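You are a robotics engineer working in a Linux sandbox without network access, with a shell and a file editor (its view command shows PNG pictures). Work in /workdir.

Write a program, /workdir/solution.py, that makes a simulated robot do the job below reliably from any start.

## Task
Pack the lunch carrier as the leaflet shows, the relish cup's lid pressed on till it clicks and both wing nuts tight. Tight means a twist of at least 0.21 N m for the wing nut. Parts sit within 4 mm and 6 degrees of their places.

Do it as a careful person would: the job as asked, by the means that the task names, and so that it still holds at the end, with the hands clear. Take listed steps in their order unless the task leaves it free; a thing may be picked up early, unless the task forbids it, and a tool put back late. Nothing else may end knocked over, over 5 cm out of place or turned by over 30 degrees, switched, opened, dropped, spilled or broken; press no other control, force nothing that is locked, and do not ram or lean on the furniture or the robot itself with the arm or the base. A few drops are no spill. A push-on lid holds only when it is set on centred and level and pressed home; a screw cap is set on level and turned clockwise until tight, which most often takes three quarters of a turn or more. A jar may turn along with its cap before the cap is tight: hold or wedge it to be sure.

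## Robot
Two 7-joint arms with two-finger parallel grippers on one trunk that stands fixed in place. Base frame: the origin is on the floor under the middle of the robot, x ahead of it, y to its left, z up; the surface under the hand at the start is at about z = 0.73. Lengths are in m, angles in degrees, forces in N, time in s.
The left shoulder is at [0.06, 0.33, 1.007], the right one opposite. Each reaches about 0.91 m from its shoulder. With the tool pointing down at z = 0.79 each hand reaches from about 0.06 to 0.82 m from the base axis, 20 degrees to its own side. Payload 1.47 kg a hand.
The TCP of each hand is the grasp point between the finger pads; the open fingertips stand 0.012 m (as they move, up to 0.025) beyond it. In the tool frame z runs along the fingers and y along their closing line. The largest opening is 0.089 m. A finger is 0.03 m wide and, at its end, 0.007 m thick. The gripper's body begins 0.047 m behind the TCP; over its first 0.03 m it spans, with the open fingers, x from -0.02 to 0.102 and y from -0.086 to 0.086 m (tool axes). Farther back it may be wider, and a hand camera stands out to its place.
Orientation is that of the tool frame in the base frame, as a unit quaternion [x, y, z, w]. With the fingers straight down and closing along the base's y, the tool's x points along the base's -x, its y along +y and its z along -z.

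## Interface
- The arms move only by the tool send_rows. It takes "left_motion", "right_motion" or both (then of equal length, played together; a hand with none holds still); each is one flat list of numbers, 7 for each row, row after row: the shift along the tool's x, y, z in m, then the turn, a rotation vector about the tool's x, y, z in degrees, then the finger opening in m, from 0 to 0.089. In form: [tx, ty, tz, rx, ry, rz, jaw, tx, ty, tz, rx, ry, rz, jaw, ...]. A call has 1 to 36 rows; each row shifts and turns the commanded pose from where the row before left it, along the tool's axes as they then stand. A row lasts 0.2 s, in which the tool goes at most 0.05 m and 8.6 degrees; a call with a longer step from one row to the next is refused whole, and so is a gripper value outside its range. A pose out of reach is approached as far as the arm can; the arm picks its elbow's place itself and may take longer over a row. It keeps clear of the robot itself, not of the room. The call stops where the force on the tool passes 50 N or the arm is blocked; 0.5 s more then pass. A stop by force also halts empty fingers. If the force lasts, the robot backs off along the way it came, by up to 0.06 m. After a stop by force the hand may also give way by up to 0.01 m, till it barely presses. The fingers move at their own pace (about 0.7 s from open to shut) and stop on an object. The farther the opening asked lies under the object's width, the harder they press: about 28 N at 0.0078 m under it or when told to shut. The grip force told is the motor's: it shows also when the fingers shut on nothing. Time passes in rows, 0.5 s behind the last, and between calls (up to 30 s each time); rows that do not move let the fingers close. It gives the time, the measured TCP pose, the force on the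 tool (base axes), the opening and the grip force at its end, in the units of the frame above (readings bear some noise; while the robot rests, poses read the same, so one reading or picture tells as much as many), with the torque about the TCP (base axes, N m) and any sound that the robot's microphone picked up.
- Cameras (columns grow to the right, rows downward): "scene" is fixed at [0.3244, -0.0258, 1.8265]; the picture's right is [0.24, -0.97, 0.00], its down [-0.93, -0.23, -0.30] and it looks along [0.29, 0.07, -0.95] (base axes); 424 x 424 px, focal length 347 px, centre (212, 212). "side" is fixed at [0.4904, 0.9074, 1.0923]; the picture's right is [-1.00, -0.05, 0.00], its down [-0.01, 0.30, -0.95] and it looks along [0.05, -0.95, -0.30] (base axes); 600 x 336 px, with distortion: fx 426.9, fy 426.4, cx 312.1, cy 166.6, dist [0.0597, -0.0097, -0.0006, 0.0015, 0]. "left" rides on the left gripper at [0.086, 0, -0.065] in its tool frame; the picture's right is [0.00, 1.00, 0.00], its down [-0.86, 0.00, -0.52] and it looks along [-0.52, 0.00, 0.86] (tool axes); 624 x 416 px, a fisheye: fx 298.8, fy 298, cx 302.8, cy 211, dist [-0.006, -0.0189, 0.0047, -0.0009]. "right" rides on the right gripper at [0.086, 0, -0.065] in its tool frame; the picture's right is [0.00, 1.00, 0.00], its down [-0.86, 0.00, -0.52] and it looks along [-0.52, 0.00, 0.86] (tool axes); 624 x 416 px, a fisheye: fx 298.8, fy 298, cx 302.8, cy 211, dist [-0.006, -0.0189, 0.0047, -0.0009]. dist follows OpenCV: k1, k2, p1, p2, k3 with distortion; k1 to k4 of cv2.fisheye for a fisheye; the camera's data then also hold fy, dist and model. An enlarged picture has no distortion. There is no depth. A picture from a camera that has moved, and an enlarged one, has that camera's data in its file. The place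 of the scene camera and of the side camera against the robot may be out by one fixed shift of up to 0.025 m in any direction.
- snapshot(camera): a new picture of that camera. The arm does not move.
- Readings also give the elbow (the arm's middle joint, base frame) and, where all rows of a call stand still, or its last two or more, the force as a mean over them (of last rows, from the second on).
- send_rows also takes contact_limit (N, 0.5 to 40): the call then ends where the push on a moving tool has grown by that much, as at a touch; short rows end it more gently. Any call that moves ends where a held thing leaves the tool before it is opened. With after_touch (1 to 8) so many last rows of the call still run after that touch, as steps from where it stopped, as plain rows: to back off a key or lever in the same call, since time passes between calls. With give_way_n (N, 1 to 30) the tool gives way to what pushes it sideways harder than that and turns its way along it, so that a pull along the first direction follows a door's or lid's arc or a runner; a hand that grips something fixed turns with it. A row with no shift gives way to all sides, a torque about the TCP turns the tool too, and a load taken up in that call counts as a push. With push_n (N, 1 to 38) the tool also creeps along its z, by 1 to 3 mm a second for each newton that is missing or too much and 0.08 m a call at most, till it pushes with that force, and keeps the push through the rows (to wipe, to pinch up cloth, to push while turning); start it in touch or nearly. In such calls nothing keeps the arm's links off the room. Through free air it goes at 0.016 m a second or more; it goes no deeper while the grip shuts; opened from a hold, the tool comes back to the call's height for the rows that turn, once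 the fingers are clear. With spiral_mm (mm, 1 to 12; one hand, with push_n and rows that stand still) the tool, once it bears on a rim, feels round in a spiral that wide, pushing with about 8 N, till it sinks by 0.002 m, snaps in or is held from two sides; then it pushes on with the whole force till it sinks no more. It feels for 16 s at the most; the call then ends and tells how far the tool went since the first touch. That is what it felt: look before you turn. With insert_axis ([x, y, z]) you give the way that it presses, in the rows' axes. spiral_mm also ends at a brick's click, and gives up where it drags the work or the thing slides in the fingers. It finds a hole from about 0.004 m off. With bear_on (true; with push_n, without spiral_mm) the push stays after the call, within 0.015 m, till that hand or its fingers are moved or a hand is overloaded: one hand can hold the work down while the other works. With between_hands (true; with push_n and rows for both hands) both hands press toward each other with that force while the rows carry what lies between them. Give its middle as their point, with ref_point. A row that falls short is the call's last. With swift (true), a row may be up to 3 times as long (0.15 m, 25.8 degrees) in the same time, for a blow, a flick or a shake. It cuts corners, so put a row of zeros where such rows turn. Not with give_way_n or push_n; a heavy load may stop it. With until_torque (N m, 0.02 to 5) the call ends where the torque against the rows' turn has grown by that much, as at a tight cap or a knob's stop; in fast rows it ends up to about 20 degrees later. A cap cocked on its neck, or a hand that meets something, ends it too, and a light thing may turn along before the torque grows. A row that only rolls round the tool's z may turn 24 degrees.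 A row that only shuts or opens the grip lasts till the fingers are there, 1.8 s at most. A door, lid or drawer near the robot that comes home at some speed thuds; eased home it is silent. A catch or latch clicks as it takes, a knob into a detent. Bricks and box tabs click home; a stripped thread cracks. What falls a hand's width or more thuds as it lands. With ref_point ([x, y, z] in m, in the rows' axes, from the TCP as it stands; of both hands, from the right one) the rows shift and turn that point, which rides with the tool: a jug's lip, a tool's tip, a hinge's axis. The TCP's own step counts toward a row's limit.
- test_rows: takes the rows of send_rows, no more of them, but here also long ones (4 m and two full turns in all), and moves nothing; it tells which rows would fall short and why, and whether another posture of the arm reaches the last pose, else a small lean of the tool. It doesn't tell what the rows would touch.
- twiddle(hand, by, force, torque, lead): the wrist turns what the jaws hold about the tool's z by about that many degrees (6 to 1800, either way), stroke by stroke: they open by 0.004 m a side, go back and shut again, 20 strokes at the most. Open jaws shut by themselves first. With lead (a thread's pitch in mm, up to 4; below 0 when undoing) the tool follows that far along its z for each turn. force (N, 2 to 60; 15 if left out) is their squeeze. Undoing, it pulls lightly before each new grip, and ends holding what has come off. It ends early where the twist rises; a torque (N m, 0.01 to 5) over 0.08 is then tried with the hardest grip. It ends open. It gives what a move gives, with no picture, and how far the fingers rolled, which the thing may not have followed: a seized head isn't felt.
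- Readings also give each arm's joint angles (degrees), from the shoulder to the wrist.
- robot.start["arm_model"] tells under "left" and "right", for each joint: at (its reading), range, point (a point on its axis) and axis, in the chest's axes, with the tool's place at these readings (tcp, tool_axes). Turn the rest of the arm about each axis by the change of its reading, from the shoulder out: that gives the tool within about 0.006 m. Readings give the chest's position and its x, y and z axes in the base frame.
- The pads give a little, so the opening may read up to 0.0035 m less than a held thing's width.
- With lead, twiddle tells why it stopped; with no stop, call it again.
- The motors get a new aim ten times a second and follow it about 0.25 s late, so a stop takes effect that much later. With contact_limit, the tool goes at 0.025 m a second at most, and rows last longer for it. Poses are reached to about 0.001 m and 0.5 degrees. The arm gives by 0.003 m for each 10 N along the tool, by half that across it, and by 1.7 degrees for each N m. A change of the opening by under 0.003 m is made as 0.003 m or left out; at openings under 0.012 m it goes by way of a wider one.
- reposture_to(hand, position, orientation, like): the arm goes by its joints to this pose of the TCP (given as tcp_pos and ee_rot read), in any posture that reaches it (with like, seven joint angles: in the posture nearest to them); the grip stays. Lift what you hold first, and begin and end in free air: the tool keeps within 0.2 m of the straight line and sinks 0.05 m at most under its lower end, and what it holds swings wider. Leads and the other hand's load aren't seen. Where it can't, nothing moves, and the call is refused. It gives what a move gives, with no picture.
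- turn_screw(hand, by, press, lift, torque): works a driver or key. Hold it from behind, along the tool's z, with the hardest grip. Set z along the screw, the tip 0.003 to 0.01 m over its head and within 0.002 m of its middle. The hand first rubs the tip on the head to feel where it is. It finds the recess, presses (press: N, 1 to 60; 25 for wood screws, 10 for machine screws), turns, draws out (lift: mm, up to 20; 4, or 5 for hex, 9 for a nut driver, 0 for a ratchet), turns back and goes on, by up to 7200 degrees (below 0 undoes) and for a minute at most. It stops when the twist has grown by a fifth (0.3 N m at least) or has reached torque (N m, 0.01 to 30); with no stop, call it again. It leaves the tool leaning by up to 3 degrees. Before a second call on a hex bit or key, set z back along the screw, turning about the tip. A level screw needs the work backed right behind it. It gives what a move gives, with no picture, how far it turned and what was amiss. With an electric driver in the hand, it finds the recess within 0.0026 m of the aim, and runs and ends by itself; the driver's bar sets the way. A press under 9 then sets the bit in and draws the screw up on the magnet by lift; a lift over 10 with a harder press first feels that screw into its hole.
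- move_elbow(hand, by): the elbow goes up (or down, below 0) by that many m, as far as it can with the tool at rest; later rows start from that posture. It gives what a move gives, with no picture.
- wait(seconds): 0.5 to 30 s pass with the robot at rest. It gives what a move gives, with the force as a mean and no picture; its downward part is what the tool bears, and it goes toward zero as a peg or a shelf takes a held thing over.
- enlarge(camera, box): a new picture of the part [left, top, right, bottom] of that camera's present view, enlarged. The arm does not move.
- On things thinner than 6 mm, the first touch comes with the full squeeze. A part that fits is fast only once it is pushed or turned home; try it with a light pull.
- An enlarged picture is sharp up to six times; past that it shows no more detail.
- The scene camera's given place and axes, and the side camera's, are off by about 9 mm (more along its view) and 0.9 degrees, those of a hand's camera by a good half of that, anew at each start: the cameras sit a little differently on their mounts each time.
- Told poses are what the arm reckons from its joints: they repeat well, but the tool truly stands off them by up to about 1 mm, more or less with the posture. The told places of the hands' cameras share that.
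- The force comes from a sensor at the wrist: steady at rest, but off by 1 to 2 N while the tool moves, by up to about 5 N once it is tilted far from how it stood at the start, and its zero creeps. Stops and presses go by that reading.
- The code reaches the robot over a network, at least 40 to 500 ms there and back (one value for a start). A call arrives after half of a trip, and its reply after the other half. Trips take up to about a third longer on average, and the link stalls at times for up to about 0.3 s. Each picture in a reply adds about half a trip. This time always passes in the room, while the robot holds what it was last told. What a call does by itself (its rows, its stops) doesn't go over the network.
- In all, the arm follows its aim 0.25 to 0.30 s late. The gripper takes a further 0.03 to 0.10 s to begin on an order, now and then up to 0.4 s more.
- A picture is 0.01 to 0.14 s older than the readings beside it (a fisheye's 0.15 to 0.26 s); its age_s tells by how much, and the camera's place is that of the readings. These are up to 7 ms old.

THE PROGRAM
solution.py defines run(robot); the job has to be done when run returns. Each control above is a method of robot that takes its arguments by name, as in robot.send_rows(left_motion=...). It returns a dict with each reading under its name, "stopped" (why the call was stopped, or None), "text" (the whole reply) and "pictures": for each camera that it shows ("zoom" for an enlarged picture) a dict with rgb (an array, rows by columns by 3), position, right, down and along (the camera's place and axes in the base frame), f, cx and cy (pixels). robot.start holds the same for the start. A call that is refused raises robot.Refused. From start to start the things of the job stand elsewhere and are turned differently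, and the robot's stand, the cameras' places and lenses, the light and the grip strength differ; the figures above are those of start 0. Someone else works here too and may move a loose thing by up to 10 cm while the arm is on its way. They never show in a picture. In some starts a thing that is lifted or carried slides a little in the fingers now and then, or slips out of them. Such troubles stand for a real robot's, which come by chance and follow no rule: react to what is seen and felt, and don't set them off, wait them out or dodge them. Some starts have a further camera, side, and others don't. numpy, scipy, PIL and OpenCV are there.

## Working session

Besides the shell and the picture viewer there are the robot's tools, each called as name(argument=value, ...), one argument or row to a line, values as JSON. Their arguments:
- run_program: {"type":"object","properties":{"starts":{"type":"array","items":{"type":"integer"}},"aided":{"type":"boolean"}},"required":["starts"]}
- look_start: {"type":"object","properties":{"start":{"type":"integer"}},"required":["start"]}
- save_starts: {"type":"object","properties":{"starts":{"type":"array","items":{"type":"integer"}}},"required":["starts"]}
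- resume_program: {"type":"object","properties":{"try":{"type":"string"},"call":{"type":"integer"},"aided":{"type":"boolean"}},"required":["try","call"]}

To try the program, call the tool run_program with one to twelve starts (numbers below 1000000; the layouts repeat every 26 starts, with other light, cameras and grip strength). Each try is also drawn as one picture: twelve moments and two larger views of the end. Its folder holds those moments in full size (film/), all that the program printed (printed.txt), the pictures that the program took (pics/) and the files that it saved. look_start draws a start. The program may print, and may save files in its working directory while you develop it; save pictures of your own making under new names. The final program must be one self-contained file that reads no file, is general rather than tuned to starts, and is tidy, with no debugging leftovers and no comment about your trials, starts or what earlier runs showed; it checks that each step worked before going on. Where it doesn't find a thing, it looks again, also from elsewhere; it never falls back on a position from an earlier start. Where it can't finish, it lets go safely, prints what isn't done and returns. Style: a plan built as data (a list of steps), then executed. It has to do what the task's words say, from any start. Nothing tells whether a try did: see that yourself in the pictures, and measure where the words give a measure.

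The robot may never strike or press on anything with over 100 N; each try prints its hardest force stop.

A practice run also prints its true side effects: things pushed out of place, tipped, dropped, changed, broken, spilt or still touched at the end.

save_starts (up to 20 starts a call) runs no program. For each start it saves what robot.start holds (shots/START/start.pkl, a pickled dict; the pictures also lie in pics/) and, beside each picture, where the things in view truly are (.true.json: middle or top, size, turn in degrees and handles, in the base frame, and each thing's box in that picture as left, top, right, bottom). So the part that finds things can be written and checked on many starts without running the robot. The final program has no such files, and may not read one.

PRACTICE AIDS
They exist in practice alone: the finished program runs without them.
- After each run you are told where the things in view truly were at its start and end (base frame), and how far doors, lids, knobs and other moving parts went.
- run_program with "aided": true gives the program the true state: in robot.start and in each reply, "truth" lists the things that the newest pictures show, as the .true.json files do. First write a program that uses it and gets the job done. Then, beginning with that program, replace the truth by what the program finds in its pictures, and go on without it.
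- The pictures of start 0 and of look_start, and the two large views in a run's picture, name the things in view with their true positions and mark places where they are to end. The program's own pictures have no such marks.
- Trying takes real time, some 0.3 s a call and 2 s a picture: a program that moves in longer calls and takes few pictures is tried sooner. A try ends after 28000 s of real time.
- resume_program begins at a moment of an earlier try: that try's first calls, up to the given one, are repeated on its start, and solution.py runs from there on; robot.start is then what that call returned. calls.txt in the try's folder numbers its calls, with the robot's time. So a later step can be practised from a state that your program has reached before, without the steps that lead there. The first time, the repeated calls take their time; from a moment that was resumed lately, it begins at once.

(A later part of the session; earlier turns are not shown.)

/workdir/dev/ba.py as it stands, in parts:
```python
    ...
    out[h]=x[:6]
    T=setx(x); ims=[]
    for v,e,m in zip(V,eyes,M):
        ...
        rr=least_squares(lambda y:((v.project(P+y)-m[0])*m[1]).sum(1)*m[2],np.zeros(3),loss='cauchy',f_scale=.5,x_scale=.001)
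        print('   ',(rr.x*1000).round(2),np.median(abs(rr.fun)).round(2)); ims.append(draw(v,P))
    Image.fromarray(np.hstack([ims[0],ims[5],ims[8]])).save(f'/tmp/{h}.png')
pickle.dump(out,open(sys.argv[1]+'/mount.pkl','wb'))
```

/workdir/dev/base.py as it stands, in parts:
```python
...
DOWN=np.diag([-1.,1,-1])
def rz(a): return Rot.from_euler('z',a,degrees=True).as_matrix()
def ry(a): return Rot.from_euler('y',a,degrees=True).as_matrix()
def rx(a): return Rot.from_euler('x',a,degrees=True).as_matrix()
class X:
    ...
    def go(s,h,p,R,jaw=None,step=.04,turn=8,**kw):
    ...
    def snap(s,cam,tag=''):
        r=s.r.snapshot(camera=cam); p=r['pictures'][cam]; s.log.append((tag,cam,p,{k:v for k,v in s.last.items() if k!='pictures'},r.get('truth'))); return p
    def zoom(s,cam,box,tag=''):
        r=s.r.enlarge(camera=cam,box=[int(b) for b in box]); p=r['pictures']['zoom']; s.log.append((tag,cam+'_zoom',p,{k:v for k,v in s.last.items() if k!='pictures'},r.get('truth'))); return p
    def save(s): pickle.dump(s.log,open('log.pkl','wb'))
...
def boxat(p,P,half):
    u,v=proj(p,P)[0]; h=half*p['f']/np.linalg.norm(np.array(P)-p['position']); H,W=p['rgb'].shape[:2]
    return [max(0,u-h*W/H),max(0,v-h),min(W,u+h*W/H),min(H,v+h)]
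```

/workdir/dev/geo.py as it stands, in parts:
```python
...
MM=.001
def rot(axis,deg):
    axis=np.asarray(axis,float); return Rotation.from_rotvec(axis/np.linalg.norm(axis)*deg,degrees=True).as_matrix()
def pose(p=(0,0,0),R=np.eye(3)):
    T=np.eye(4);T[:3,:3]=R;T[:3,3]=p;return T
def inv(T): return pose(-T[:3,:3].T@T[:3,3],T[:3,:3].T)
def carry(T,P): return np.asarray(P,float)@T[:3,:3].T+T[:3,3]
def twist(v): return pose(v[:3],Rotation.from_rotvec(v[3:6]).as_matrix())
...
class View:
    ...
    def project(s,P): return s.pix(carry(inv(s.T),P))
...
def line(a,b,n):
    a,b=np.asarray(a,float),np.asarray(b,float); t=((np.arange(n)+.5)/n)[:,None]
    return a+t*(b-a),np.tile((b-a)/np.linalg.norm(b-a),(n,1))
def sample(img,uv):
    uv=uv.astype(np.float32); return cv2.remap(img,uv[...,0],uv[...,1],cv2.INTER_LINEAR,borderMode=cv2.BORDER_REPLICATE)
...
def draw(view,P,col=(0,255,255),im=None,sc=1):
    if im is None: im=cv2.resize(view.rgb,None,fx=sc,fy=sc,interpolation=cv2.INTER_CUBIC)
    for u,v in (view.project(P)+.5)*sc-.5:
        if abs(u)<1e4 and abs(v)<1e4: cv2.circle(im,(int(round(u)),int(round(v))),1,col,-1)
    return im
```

View /tmp/m.png

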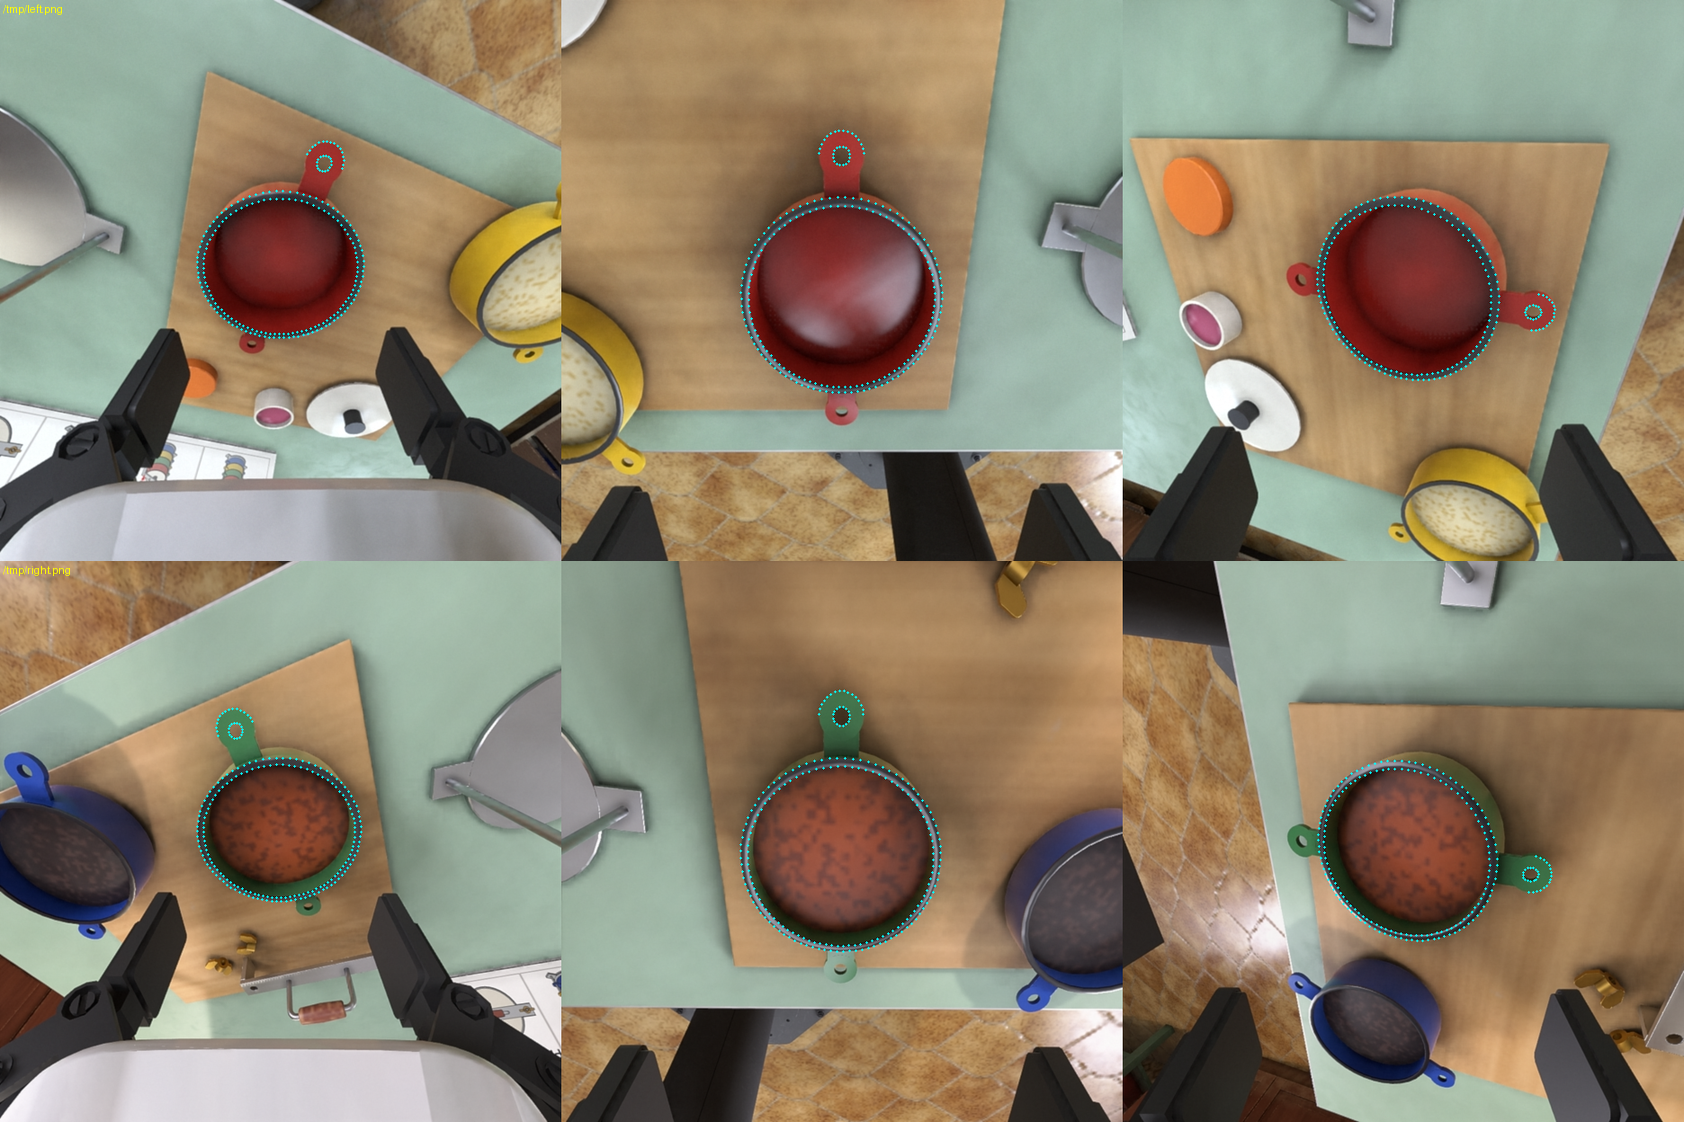

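```bash
cd /workdir; cat > /tmp/f.py <<'E'
import sys,pickle; sys.path.insert(0,'/workdir/dev')
from geo import *
from PIL import Image
L=pickle.load(open('runs/005_start0/log.pkl','rb')); M=pickle.load(open('runs/005_start0/mount.pkl','rb'))
ims=[]
for i,h in((7,'left'),(28,'right')):
    l=L[i]; v=View(l[2],twist(M[h])); Tt=pose(l[3][h+'_tcp_pos'],Rotation.from_quat(l[3][h+'_ee_rot']).as_matrix())
    N=inv(Tt)@v.told; print(N.round(4),l[3][h+'_opening'])
    w=l[3][h+'_opening']/2
    g=(255*(v.rgb/255.)**.5).astype(np.uint8); v.rgb=g
    for s in(-1,1):
        # rectify onto the inner face
        xs,zs=np.meshgrid(np.arange(-30,30,.15),np.arange(-45,25,.15))
        P=np.stack([xs*MM,0*xs+s*w,zs*MM],-1); im=sample(g,v.project(carry(Tt,P)))
        for k in range(-30,30,10): cv2.line(im,(int((k+30)/.15),0),(int((k+30)/.15),999),(0,255,0) if k else (255,0,0),1)
        for k in range(-40,25,10): cv2.line(im,(0,int((k+45)/.15)),(999,int((k+45)/.15)),(0,255,0) if k else (255,0,0),1)
        ims.append(im)
    if h=='right': big=cv2.resize(g[170:470],None,fx=1600/624,fy=1600/624,interpolation=cv2.INTER_CUBIC)
Image.fromarray(np.vstack([np.hstack(ims),big])).save('/tmp/m.png')
E
python3 /tmp/f.py
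```

```text
[[-3.000e-04 -8.569e-01 -5.155e-01  8.630e-02]
 [ 1.000e+00 -2.000e-04 -2.000e-04 -4.000e-04]
 [ 1.000e-04 -5.155e-01  8.569e-01 -6.410e-02]
 [ 0.000e+00  0.000e+00  0.000e+00  1.000e+00]] 0.0884
[[ 9.000e-04 -8.563e-01 -5.166e-01  8.560e-02]
 [ 1.000e+00  2.000e-03 -1.600e-03 -3.000e-04]
 [ 2.300e-03 -5.166e-01  8.563e-01 -6.480e-02]
 [ 0.000e+00  0.000e+00  0.000e+00  1.000e+00]] 0.0887
```

View /tmp/m.png

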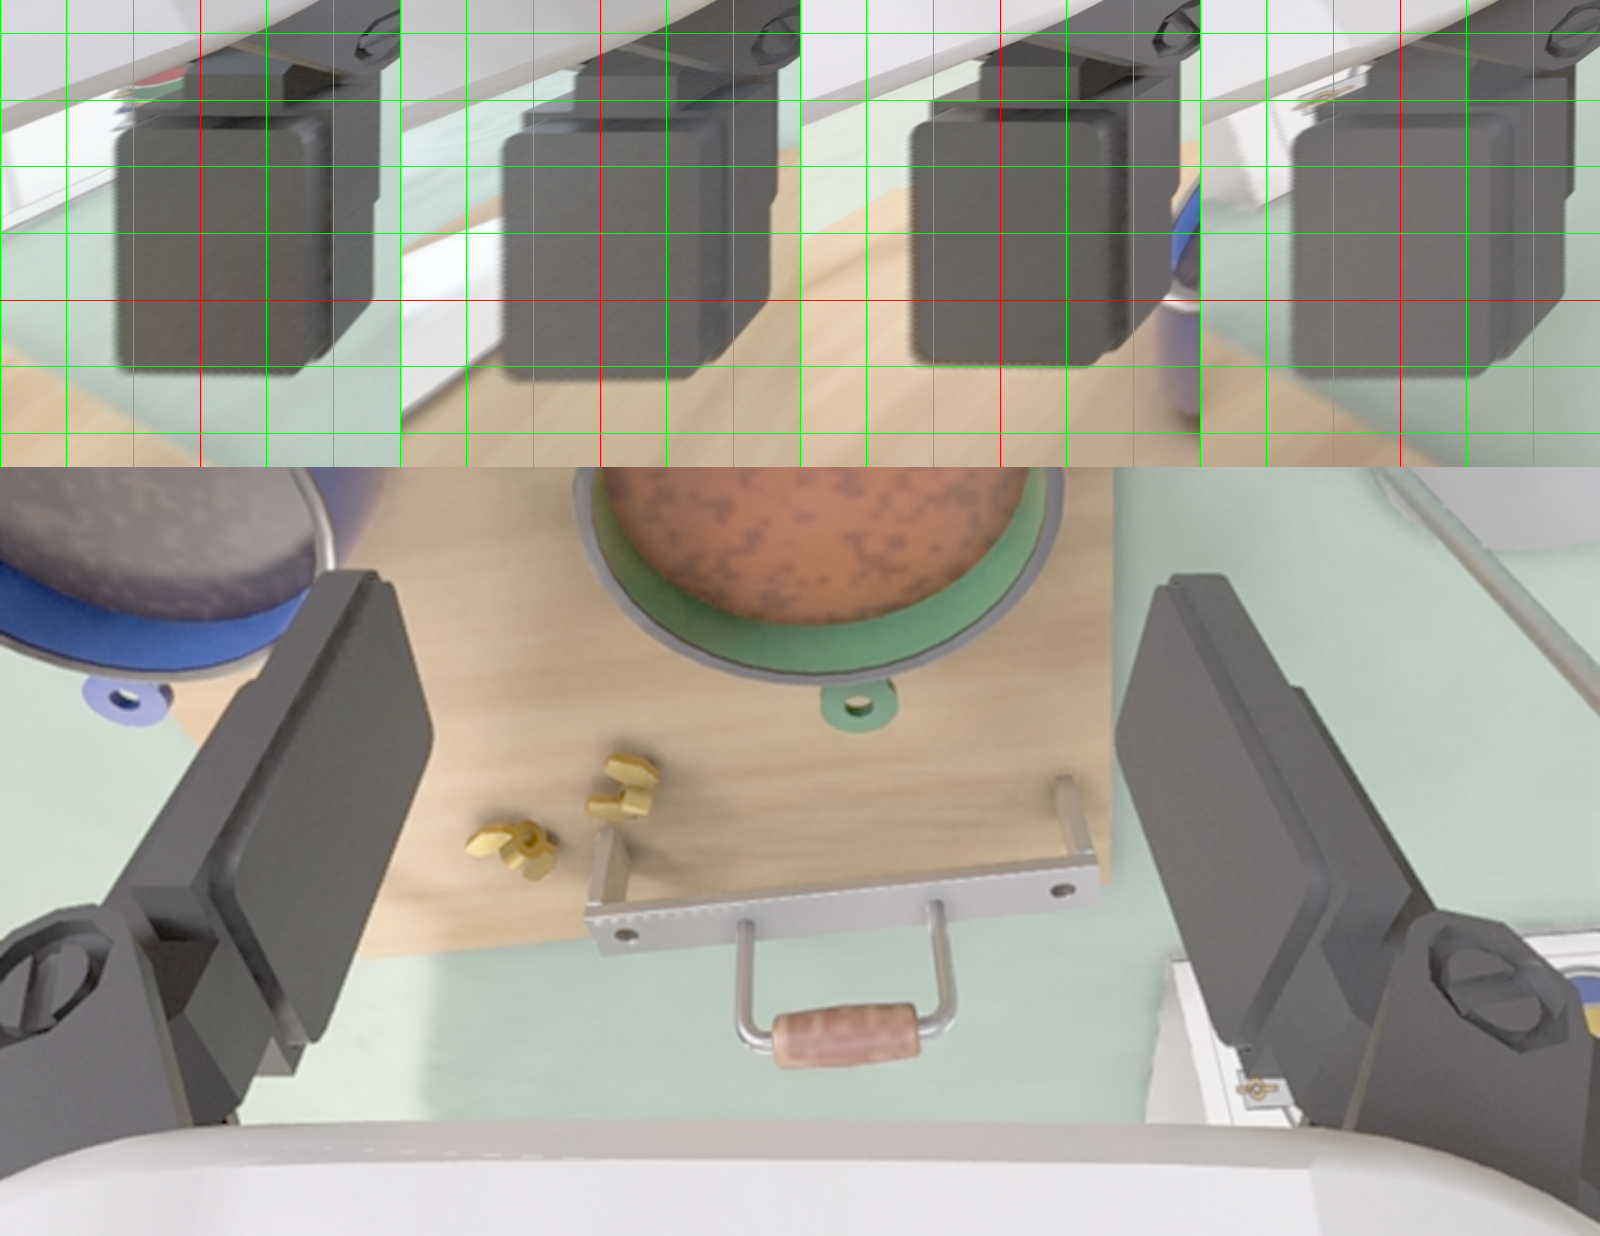

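```bash
cd /workdir; cat > /tmp/f.py <<'E'
import sys,pickle; sys.path.insert(0,'/workdir/dev')
from geo import *
np.set_printoptions(suppress=True,linewidth=200)
L=pickle.load(open('runs/005_start0/log.pkl','rb'))
a=np.arctan2(.5164,.8563); N0=pose([.086,0,-.065],np.array([[0,-np.cos(a),-np.sin(a)],[1,0,0],[0,-np.sin(a),np.cos(a)]]))
def d(p,r,h):
    Tt=pose(r[h+'_tcp_pos'],Rotation.from_quat(r[h+'_ee_rot']).as_matrix()); N=inv(Tt)@View(p).told
    return np.r_[N[:3,3]*1000,Rotation.from_matrix(N[:3,:3]@N0[:3,:3].T).as_rotvec(degrees=True)].round(2)
for l in L[6:]:
    h=l[1].split('_')[0]
    if l[0]=='cal' and 'zoom' in l[1] or l[0] in('finger0.089','finger0.06'): print(l[0],l[1],d(l[2],l[3],h),l[3][h+'_tcp_pos'],l[2]['position'],l[3][h+'_opening'])
A=[]
for i in range(40):
    s=pickle.load(open(f'shots/{i}/start.pkl','rb'))
    A+=[d(s['pictures'][h],s,h) for h in('left','right')]
print(np.mean(A,0),np.std(A,0))
E
python3 /tmp/f.py
```

```text
finger0.089 left [ 86.32  -0.37 -64.09   0.01   0.06   0.02] [0.5106, 0.1791, 0.8791] [0.4255 0.1638 0.943 ] 0.0884
finger0.089 left_zoom [ 86.32  -0.37 -64.09   0.01   0.06   0.02] [0.5106, 0.1791, 0.8791] [0.4255 0.1638 0.943 ] 0.0884
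finger0.06 left [ 85.98  -0.39 -64.19   0.02   0.06   0.08] [0.5091, 0.1798, 0.8791] [0.4245 0.1637 0.9431] 0.0595
finger0.06 left_zoom [ 85.96  -0.29 -64.19   0.01   0.05   0.07] [0.5091, 0.1798, 0.8791] [0.4245 0.1638 0.9431] 0.0595
cal left_zoom [ 86.18  -0.34 -64.36  -0.04   0.06   0.03] [0.56, 0.1804, 0.8576] [0.4792 0.1503 0.9219] 0.0887
cal left_zoom [ 86.5   -0.22 -64.2   -0.11   0.01   0.01] [0.56, 0.18, 0.8602] [0.5604 0.0935 0.9244] 0.0887
cal left_zoom [ 86.3    0.36 -64.1   -0.06  -0.09   0.03] [0.5603, 0.1804, 0.8589] [0.6466 0.18   0.923 ] 0.0887
cal left_zoom [ 85.87  -0.09 -64.14   0.03  -0.11   0.  ] [0.5602, 0.1805, 0.8589] [0.5602 0.2661 0.9234] 0.0887
cal left_zoom [ 85.93   0.11 -64.17   0.1   -0.07   0.03] [0.5599, 0.1806, 0.9595] [0.5601 0.2668 1.0233] 0.0887
cal left_zoom [ 86.17   0.42 -63.97  -0.02  -0.08   0.13] [0.5602, 0.1798, 0.9593] [0.6465 0.1799 1.0231] 0.0887
cal left_zoom [ 86.57  -0.08 -64.03  -0.05  -0.02  -0.03] [0.5599, 0.18, 0.9593] [0.5594 0.0937 1.0237] 0.0887
cal left_zoom [ 86.67  -0.07 -64.34  -0.03  -0.     0.04] [0.5598, 0.133, 0.9105] [0.5598 0.0294 0.9408] 0.0887
cal left_zoom [ 86.84   0.47 -64.12  -0.06   0.02   0.07] [0.513, 0.1801, 0.9106] [0.4909 0.0932 0.9707] 0.0887
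cal left_zoom [ 86.73  -0.16 -64.13  -0.04   0.03   0.08] [0.6075, 0.1788, 0.9107] [0.6293 0.0922 0.9712] 0.0887
cal left_zoom [ 86.21  -0.3  -64.28  -0.09   0.05   0.09] [0.591, 0.2064, 0.8918] [0.546  0.168  0.9816] 0.0887
cal left_zoom [ 86.49  -0.44 -64.1    0.02   0.01  -0.08] [0.5603, 0.1796, 0.9782] [0.4793 0.1497 1.0425] 0.0887
finger0.089 right [ 85.56  -0.29 -64.78   0.13  -0.01  -0.05] [0.5101, -0.2399, 0.8786] [ 0.4255 -0.2249  0.9429] 0.0887
finger0.089 right_zoom [ 85.56  -0.29 -64.78   0.13  -0.01  -0.05] [0.5101, -0.2399, 0.8786] [ 0.4255 -0.2249  0.9429] 0.0887
finger0.06 right [ 85.43  -0.27 -64.73   0.1    0.07   0.03] [0.5099, -0.2403, 0.8787] [ 0.4256 -0.2254  0.9432] 0.0598
finger0.06 right_zoom [ 85.43  -0.27 -64.73   0.1    0.07   0.03] [0.5099, -0.2403, 0.8787] [ 0.4256 -0.2254  0.9432] 0.0598
cal right_zoom [ 85.59   0.46 -64.94   0.12  -0.02   0.1 ] [0.5602, -0.241, 0.8585] [ 0.4799 -0.2115  0.9235] 0.0887
cal right_zoom [ 85.99   0.63 -64.88   0.02  -0.04   0.01] [0.5601, -0.2396, 0.8597] [ 0.5604 -0.1537  0.9247] 0.0887
cal right_zoom [ 86.93   0.4  -64.73  -0.02  -0.14   0.  ] [0.5601, -0.2394, 0.8588] [ 0.6469 -0.2398  0.9237] 0.0887
cal right_zoom [ 86.57  -0.86 -64.81  -0.12  -0.08  -0.01] [0.5597, -0.2394, 0.859] [ 0.5605 -0.3256  0.9243] 0.0887
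cal right_zoom [ 86.53  -0.35 -64.77  -0.05  -0.08   0.01] [0.5598, -0.2405, 0.9585] [ 0.56   -0.3273  1.0229] 0.0887
cal right_zoom [ 86.86   0.18 -64.65  -0.04  -0.13   0.05] [0.5603, -0.2407, 0.9585] [ 0.6469 -0.2404  1.0235] 0.0887
cal right_zoom [ 86.48   0.61 -64.73   0.09  -0.17   0.03] [0.5595, -0.24, 0.9586] [ 0.5602 -0.1538  1.0237] 0.0887
cal right_zoom [ 85.81   0.46 -64.8    0.03  -0.1   -0.02] [0.5609, -0.1918, 0.9106] [ 0.5615 -0.0889  0.9418] 0.0887
cal right_zoom [ 86.12   0.41 -65.1    0.07  -0.06   0.02] [0.6071, -0.2402, 0.9102] [ 0.6299 -0.1541  0.9712] 0.0887
cal right_zoom [ 86.34   0.59 -64.64   0.09  -0.11  -0.01] [0.5125, -0.24, 0.9107] [ 0.4914 -0.1538  0.972 ] 0.0887
cal right_zoom [ 85.98   0.33 -64.9    0.07  -0.02   0.06] [0.5921, -0.2665, 0.8916] [ 0.5473 -0.2278  0.9816] 0.0887
cal right_zoom [ 85.87  -0.14 -64.87   0.07  -0.01   0.  ] [0.5592, -0.2414, 0.9788] [ 0.4784 -0.2124  1.0437] 0.0887
[ 86.37225   -0.00475  -64.357375   0.018875  -0.060875  -0.006   ] [0.43999709 0.36057237 0.5128785  0.06463346 0.06215291 0.05946848]
```

```bash
cd /workdir; cat dev/base.py > solution.py; cat >> solution.py <<'E'
def run(robot):
    x=X(robot)
    T={}
    for t in robot.start['truth']: T.setdefault(t['name'],[]).append(t)
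    c=lambda n,i=0: np.array(T[n][i]['centre'])
    def rest(): x.last=robot.wait(seconds=.7)
    x.go('right',[.42,-.42,1.05],DOWN);x.go('left',[.42,.45,1.05],DOWN)
    for h,name,sg in (('left','red lunch pan',-1),('right','green lunch pan',1)):
        P=c(name)+[0,0,.02]
        x.go(h,P+[0,0,.24],DOWN@rz(sg*10))
        for jaw in (.089,.05,.015):
            x.go(h,P+[0,0,.2],DOWN@rz(sg*10),jaw=jaw); rest(); rest()
            p=x.snap(h,f'finger{jaw}'); x.zoom(h,[190,200,415,416],f'finger{jaw}')
        for psi,tx,ty,d in ((20,0,0,.08),(20,0,0,.18),(90,0,0,.14),(180,0,0,.14),(180,0,0,.08),(180,0,0,.2),(270,0,0,.14),(180,15,0,.14),(180,-15,0,.14),(180,0,-20,.14),(90,0,0,.2),(30,0,20,.14)):
            R=DOWN@rz(sg*psi)@rx(tx)@ry(ty)
            if abs(psi-getattr(x,'psi',psi))>170: x.go(h,P+[0,0,.2],DOWN@rz(sg*(psi+x.psi)/2))
            x.psi=psi
            x.go(h,P-R@np.array([0,0,d]),R,jaw=.089); rest()
            pp,RR=x.pose(h); q=dict(p); C=RR@np.array([[0,-.8563,-.5164],[1,0,0],[0,-.5164,.8563]])
            q.update(position=pp+RR@[.086,0,-.065],right=C[:,0],down=C[:,1],along=C[:,2])
            x.zoom(h,boxat(q,P,.085),'cal')
        x.go(h,[.42,-sg*.45,1.05],DOWN@rz(sg*10))
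    x.save()
E
```

```text
(no output)
```

run_program(
  starts=[8,13,14,18,22],
  aided=true,
)

```text
start 8: the program ran to its end; ended at 126 s after 108 calls; force stops 0; side effects: none; picture: runs/006_start8/film.png
truly, at the start (base frame, m): carrier frame middle [0.578, -0.047, 0.83], turned -98.0 degrees; blue lunch pan middle [0.525, -0.383, 0.759], turned 2.0 degrees; yellow lunch pan middle [0.533, 0.351, 0.759], turned 83.0 degrees; green lunch pan middle [0.56, -0.24, 0.759], turned 0.0 degrees; red lunch pan middle [0.56, 0.18, 0.759], turned 0.0 degrees; relish cup middle [0.735, 0.22, 0.75], turned -90.0 degrees; lunch pan lid middle [0.733, 0.335, 0.751], turned -90.0 degrees; carrier handle middle [0.735, -0.26, 0.778], turned -90.0 degrees; relish cup lid middle [0.735, 0.138, 0.744], turned -90.0 degrees; wing nut middle [0.747, -0.399, 0.745], turned -7.0 degrees; wing nut middle [0.691, -0.325, 0.745], turned 65.0 degrees; parts board middle [0.63, 0.255, 0.734], turned -90.0 degrees; parts board middle [0.63, -0.315, 0.734], turned -90.0 degrees
truly, at the end (base frame, m): carrier frame middle [0.578, -0.047, 0.83], turned -98.0 degrees; blue lunch pan middle [0.525, -0.383, 0.759], turned 2.0 degrees; yellow lunch pan middle [0.533, 0.351, 0.759], turned 83.0 degrees; green lunch pan middle [0.56, -0.24, 0.759], turned 0.0 degrees; red lunch pan middle [0.56, 0.18, 0.759], turned 0.0 degrees; relish cup middle [0.735, 0.22, 0.75], turned -90.0 degrees; lunch pan lid middle [0.733, 0.335, 0.751], turned -90.0 degrees; carrier handle middle [0.735, -0.26, 0.778], turned -90.0 degrees; relish cup lid middle [0.735, 0.138, 0.744], turned -90.0 degrees; wing nut middle [0.747, -0.399, 0.745], turned -7.0 degrees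; wing nut middle [0.691, -0.325, 0.745], turned 65.0 degrees; parts board middle [0.63, -0.315, 0.734], turned -90.0 degrees; parts board middle [0.63, 0.255, 0.734], turned -90.0 degrees

start 13: the program ran to its end; ended at 127 s after 108 calls; force stops 0; side effects: none; picture: runs/006_start13/film.png
truly, at the start (base frame, m): carrier frame middle [0.56, 0.019, 0.83], turned -11.0 degrees; blue lunch pan middle [0.524, -0.347, 0.759], turned -15.0 degrees; yellow lunch pan middle [0.569, 0.456, 0.759], turned -175.0 degrees; green lunch pan middle [0.56, -0.19, 0.759], turned 0.0 degrees; red lunch pan middle [0.555, 0.235, 0.759], turned 0.0 degrees; relish cup middle [0.73, 0.274, 0.75], turned -90.0 degrees; lunch pan lid middle [0.729, 0.389, 0.751], turned -90.0 degrees; carrier handle middle [0.735, -0.21, 0.778], turned -90.0 degrees; relish cup lid middle [0.73, 0.192, 0.744], turned -90.0 degrees; wing nut middle [0.68, -0.327, 0.745], turned 115.0 degrees; wing nut middle [0.781, -0.285, 0.745], turned 28.0 degrees; parts board middle [0.625, 0.31, 0.734], turned -90.0 degrees; parts board middle [0.63, -0.265, 0.734], turned -90.0 degrees
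truly, at the end (base frame, m): carrier frame middle [0.56, 0.019, 0.83], turned -11.0 degrees; blue lunch pan middle [0.524, -0.347, 0.759], turned -15.0 degrees; yellow lunch pan middle [0.569, 0.456, 0.759], turned -175.0 degrees; green lunch pan middle [0.56, -0.19, 0.759], turned 0.0 degrees; red lunch pan middle [0.555, 0.235, 0.759], turned 0.0 degrees; relish cup middle [0.73, 0.274, 0.75], turned -90.0 degrees; lunch pan lid middle [0.729, 0.389, 0.751], turned -90.0 degrees; carrier handle middle [0.735, -0.21, 0.778], turned -90.0 degrees; relish cup lid middle [0.73, 0.192, 0.744], turned -90.0 degrees; wing nut middle [0.68, -0.327, 0.745], turned 115.0 degrees; wing nut middle [0.781, -0.285, 0.745], turned 28.0 degrees; parts board middle [0.625, 0.31, 0.734], turned -90.0 degrees; parts board middle [0.63, -0.265, 0.734], turned -90.0 degrees

start 14: the program ran to its end; ended at 151 s after 108 calls; force stops 0; side effects: none; picture: runs/006_start14/film.png
truly, at the start (base frame, m): carrier frame middle [0.54, -0.069, 0.83], turned 3.0 degrees; blue lunch pan middle [0.531, -0.459, 0.759], turned -31.0 degrees; yellow lunch pan middle [0.548, 0.348, 0.759], turned 44.0 degrees; green lunch pan middle [0.56, -0.29, 0.759], turned 0.0 degrees; red lunch pan middle [0.56, 0.13, 0.759], turned 0.0 degrees; relish cup middle [0.724, 0.187, 0.75], turned -167.0 degrees; lunch pan lid middle [0.733, 0.285, 0.751], turned -90.0 degrees; carrier handle middle [0.735, -0.31, 0.778], turned -90.0 degrees; relish cup lid middle [0.735, 0.088, 0.744], turned -90.0 degrees; wing nut middle [0.782, -0.373, 0.745], turned 123.0 degrees; wing nut middle [0.763, -0.431, 0.745], turned 81.0 degrees; parts board middle [0.63, 0.205, 0.734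], turned -90.0 degrees; parts board middle [0.63, -0.365, 0.734], turned -90.0 degrees
truly, at the end (base frame, m): carrier frame middle [0.54, -0.069, 0.83], turned 3.0 degrees; blue lunch pan middle [0.531, -0.459, 0.759], turned -31.0 degrees; yellow lunch pan middle [0.548, 0.348, 0.759], turned 44.0 degrees; green lunch pan middle [0.56, -0.29, 0.759], turned 0.0 degrees; red lunch pan middle [0.56, 0.13, 0.759], turned 0.0 degrees; relish cup middle [0.724, 0.187, 0.75], turned -167.0 degrees; lunch pan lid middle [0.733, 0.285, 0.751], turned -90.0 degrees; carrier handle middle [0.735, -0.31, 0.778], turned -90.0 degrees; relish cup lid middle [0.735, 0.088, 0.744], turned -90.0 degrees; wing nut middle [0.782, -0.373, 0.745], turned 123.0 degrees; wing nut middle [0.763, -0.431, 0.745], turned 81.0 degrees; parts board middle [0.63, -0.365, 0.734], turned -90.0 degrees

start 18: the program ran to its end; ended at 144 s after 108 calls; force stops 0; side effects: none; picture: runs/006_start18/film.png
truly, at the start (base frame, m): carrier frame middle [0.55, 0.006, 0.83], turned -155.0 degrees; blue lunch pan middle [0.56, -0.34, 0.759], turned 0.0 degrees; yellow lunch pan middle [0.56, 0.403, 0.759], turned 109.0 degrees; green lunch pan middle [0.56, -0.19, 0.759], turned 0.0 degrees; red lunch pan middle [0.555, 0.232, 0.759], turned 0.0 degrees; relish cup middle [0.73, 0.27, 0.75], turned -90.0 degrees; lunch pan lid middle [0.729, 0.385, 0.751], turned -90.0 degrees; carrier handle middle [0.735, -0.21, 0.778], turned -90.0 degrees; relish cup lid middle [0.73, 0.188, 0.744], turned -90.0 degrees; wing nut middle [0.776, -0.269, 0.745], turned 7.0 degrees; wing nut middle [0.734, -0.332, 0.745], turned -152.0 degrees; parts board middle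 [0.63, -0.265, 0.734], turned -90.0 degrees; parts board middle [0.626, 0.306, 0.734], turned -90.0 degrees
truly, at the end (base frame, m): carrier frame middle [0.55, 0.006, 0.83], turned -155.0 degrees; blue lunch pan middle [0.56, -0.34, 0.759], turned 0.0 degrees; yellow lunch pan middle [0.56, 0.403, 0.759], turned 109.0 degrees; green lunch pan middle [0.56, -0.19, 0.759], turned 0.0 degrees; red lunch pan middle [0.555, 0.232, 0.759], turned 0.0 degrees; relish cup middle [0.73, 0.27, 0.75], turned -90.0 degrees; lunch pan lid middle [0.729, 0.385, 0.751], turned -90.0 degrees; carrier handle middle [0.735, -0.21, 0.778], turned -90.0 degrees; relish cup lid middle [0.73, 0.188, 0.744], turned -90.0 degrees; wing nut middle [0.776, -0.269, 0.745], turned 7.0 degrees; wing nut middle [0.734, -0.332, 0.745], turned -152.0 degrees; parts board middle [0.626, 0.306, 0.734], turned -90.0 degrees; parts board middle [0.63, -0.265, 0.734], turned -90.0 degrees

start 22: the program ran to its end; ended at 149 s after 108 calls; force stops 0; side effects: none; picture: runs/006_start22/film.png
truly, at the start (base frame, m): carrier frame middle [0.535, 0.011, 0.83], turned -66.0 degrees; blue lunch pan middle [0.56, -0.34, 0.759], turned 0.0 degrees; yellow lunch pan middle [0.543, 0.416, 0.759], turned -150.0 degrees; green lunch pan middle [0.56, -0.19, 0.759], turned 0.0 degrees; red lunch pan middle [0.56, 0.23, 0.759], turned 0.0 degrees; relish cup middle [0.735, 0.27, 0.75], turned -90.0 degrees; lunch pan lid middle [0.733, 0.385, 0.751], turned -90.0 degrees; carrier handle middle [0.735, -0.21, 0.778], turned -90.0 degrees; relish cup lid middle [0.735, 0.188, 0.744], turned -90.0 degrees; wing nut middle [0.703, -0.34, 0.745], turned -20.0 degrees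; wing nut middle [0.781, -0.302, 0.745], turned 177.0 degrees; parts board middle [0.63, -0.265, 0.734], turned -90.0 degrees; parts board middle [0.63, 0.305, 0.734], turned -90.0 degrees
truly, at the end (base frame, m): carrier frame middle [0.535, 0.011, 0.83], turned -66.0 degrees; blue lunch pan middle [0.56, -0.34, 0.759], turned 0.0 degrees; yellow lunch pan middle [0.543, 0.416, 0.759], turned -150.0 degrees; green lunch pan middle [0.56, -0.19, 0.759], turned 0.0 degrees; red lunch pan middle [0.56, 0.23, 0.759], turned 0.0 degrees; relish cup middle [0.735, 0.27, 0.75], turned -90.0 degrees; lunch pan lid middle [0.733, 0.385, 0.751], turned -90.0 degrees; carrier handle middle [0.735, -0.21, 0.778], turned -90.0 degrees; relish cup lid middle [0.735, 0.188, 0.744], turned -90.0 degrees; wing nut middle [0.703, -0.34, 0.745], turned -20.0 degrees; wing nut middle [0.781, -0.302, 0.745], turned 177.0 degrees; parts board middle [0.63, 0.305, 0.734], turned -90.0 degrees; parts board middle [0.63, -0.265, 0.734], turned -90.0 degrees
```

```bash
cd /workdir; sed -i "s/print('   ',(rr.x\*1000).round(2),np.median(abs(rr.fun)).round(2)); /S.append(np.linalg.norm(rr.x)*1000); /; s/T=setx(x); ims=\[\]/T=setx(x); ims=[]; S=[]/; s/^    Image.fromarray(np.hstack/    print('   ',np.round(S,2)); Image.fromarray(np.hstack/" dev/ba.py; for r in runs/006_*; do python3 dev/ba.py $r; done
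cat > dev/fing.py <<'E'
import sys,pickle,glob; sys.path.insert(0,'/workdir/dev')
from geo import *
from scipy.optimize import least_squares
from PIL import Image
np.set_printoptions(suppress=True,linewidth=200)
a=np.arctan2(.5164,.8563)
MOUNT=pose([.0864,0,-.0644],rot(Y,-.06)@np.array([[0,-np.cos(a),-np.sin(a)],[1,0,0],[0,-np.sin(a),np.cos(a)]]))
def model(g,w):
    xa,dw,z0,xb,t1,z1,xc,t2,zb,xbody,y0,xd,t3=g
    half=w/2+dw; zs=np.sqrt(.055**2-(w/2-y0)**2)-.055
    out=[]
    for s in(-1,1):
        y=lambda t:s*(half+t)
        out+=[line((xa,y(0),z0+zs-.003),(xa,y(0),z0+zs-.03),14),
              line((xb,y(.003),z1+zs),(xb,y(.0052),z1+zs),4)]
        if w>.03: out+=[line((-.011,y(0),z0+zs),(.011,y(0),z0+zs),10)]
        out+=[line((xb,y(t1),z1+zs-.002),(xb,y(t1),z1+zs-.009),6)]
        out+=[line((xc,y(t2),z1+zs-.02),(xc,y(t2),z1+zs-.034),10)] if w<.06 else []
    out+=[line((xbody,-.025,zb),(xbody,.025,zb),14)] if w>.06 else []
    return np.vstack([p[0] for p in out]),np.vstack([p[1] for p in out])
g0=np.array([-14,0,25,16,6.3,24.5,8,12.5,-46.5,20,8,0,0])*MM
S=[]
for r in sorted(glob.glob('runs/00[56]*')):
    L=pickle.load(open(r+'/log.pkl','rb')); M=pickle.load(open(r+'/mount.pkl','rb'))
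    for h in M:
        vs=[]
        for l in L:
            if l[0].startswith('finger') and l[1]==h+'_zoom':
                v=View(l[2]); v.T=MOUNT@twist(M[h]); vs.append((v,l[3][h+'_opening']))
        S.append((r,h,M[h],vs))
if __name__=='__main__':
    ims=[]
    for k in(2,3):
        ims.append(np.hstack([draw(v,model(g0,w)[0]) for v,w in S[k][3]]))
    Image.fromarray(np.vstack(ims)).save('/tmp/m.png')
E
python3 dev/fing.py
```

```text
left mount [ -5.6  -11.23  -3.48] [0.472 0.074 0.211] pan [-0.44 -0.8  -2.22] [-0.13  0.03 -0.02] geo [56.05 52.13 74.04  4.08 10.97 -7.45] med 0.2376876695301785
    [0.17 0.18 0.06 0.25 0.06 0.28 0.18 0.12 0.85 0.76 0.13 0.16]
right mount [ 0.5   2.48 11.48] [ 0.145  0.718 -0.197] pan [-0.17 -0.9  -0.59] [ 0.   -0.1  -5.25] geo [56.05 52.11 72.9   4.05 11.21 -9.02] med 0.25636007742461675
    [0.4  0.14 0.12 0.14 0.21 0.25 0.32 0.11 0.21 0.36 0.4  0.22]
left mount [ -0.47  -0.11 -15.5 ] [-0.155 -0.244 -0.523] pan [-0.72  0.65 -1.82] [0.06 0.33 2.43] geo [56.22 52.3  77.33  7.53  7.63 -7.59] med 0.22991126385869826
    [0.24 0.3  0.22 0.27 0.15 0.1  0.49 0.38 0.43 0.23 0.04 0.05]
right mount [-1.71 -3.48 -2.51] [-0.078  0.894 -0.251] pan [-0.79  0.24 -0.17] [0.26 0.06 0.03] geo [56.24 52.34 74.29  4.08 11.   -7.64] med 0.265964149901938
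    [0.2  0.19 0.18 0.32 0.07 0.43 0.25 0.44 0.38 0.21 0.19 0.19]
left mount [-1.3   2.53 13.34] [-0.184 -0.371  0.578] pan [ 1.22 -1.32 -1.16] [-0.35  0.13 -6.62] geo [56.04 52.07 73.51  4.04 11.12 -8.54] med 0.29921019711562835
    [0.22 0.24 0.28 0.3  0.14 0.16 0.35 0.41 0.53 0.37 0.17 0.09]
right mount [ 1.37  0.32 -4.93] [ 0.149  0.216 -0.519] pan [-0.05  0.38 -0.12] [-0.27  0.09  0.83] geo [56.04 52.17 74.08  4.05 10.9  -7.54] med 0.27023235837323056
    [0.06 0.15 0.21 0.3  0.13 0.15 0.27 0.46 0.38 0.34 0.17 0.24]
left mount [ 1.45 -1.9   9.27] [-0.815  0.315 -0.52 ] pan [ 0.15  0.91 -1.38] [-0.04  0.09  0.44] geo [55.99 52.08 73.96  4.11 10.95 -7.46] med 0.2195009734167559
    [0.12 0.15 0.17 0.31 0.18 0.45 0.09 0.22 0.29 0.18 0.1  0.37]
right mount [ 0.45  0.5  -1.14] [ 0.173 -0.341  0.739] pan [-0.96  0.1  -0.93] [-0.19  0.19 -4.79] geo [56.08 52.26 74.81  6.59  7.98 -7.75] med 0.26437307135387633
    [0.26 0.35 0.15 0.47 0.36 0.28 0.3  0.09 0.18 0.3  0.49 0.27]
left mount [ 1.56  1.8  -9.29] [0.006 0.329 0.661] pan [ 0.68 -0.05 -1.56] [-0.09 -0.02 -0.5 ] geo [56.19 52.24 74.23  4.08 10.96 -7.31] med 0.1936181512340301
    [0.13 0.21 0.1  0.2  0.17 0.26 0.1  0.49 0.03 0.41 0.23 0.1 ]
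right mount [-1.58  1.25 -0.07] [-0.029 -0.226  0.626] pan [ 0.09 -0.09 -0.6 ] [ 0.12 -0.07 -0.31] geo [55.97 52.1  73.92  4.1  10.93 -7.45] med 0.21810093136209735
    [0.18 0.11 0.1  0.32 0.07 0.31 0.19 0.08 0.31 0.03 0.3  0.09]
```

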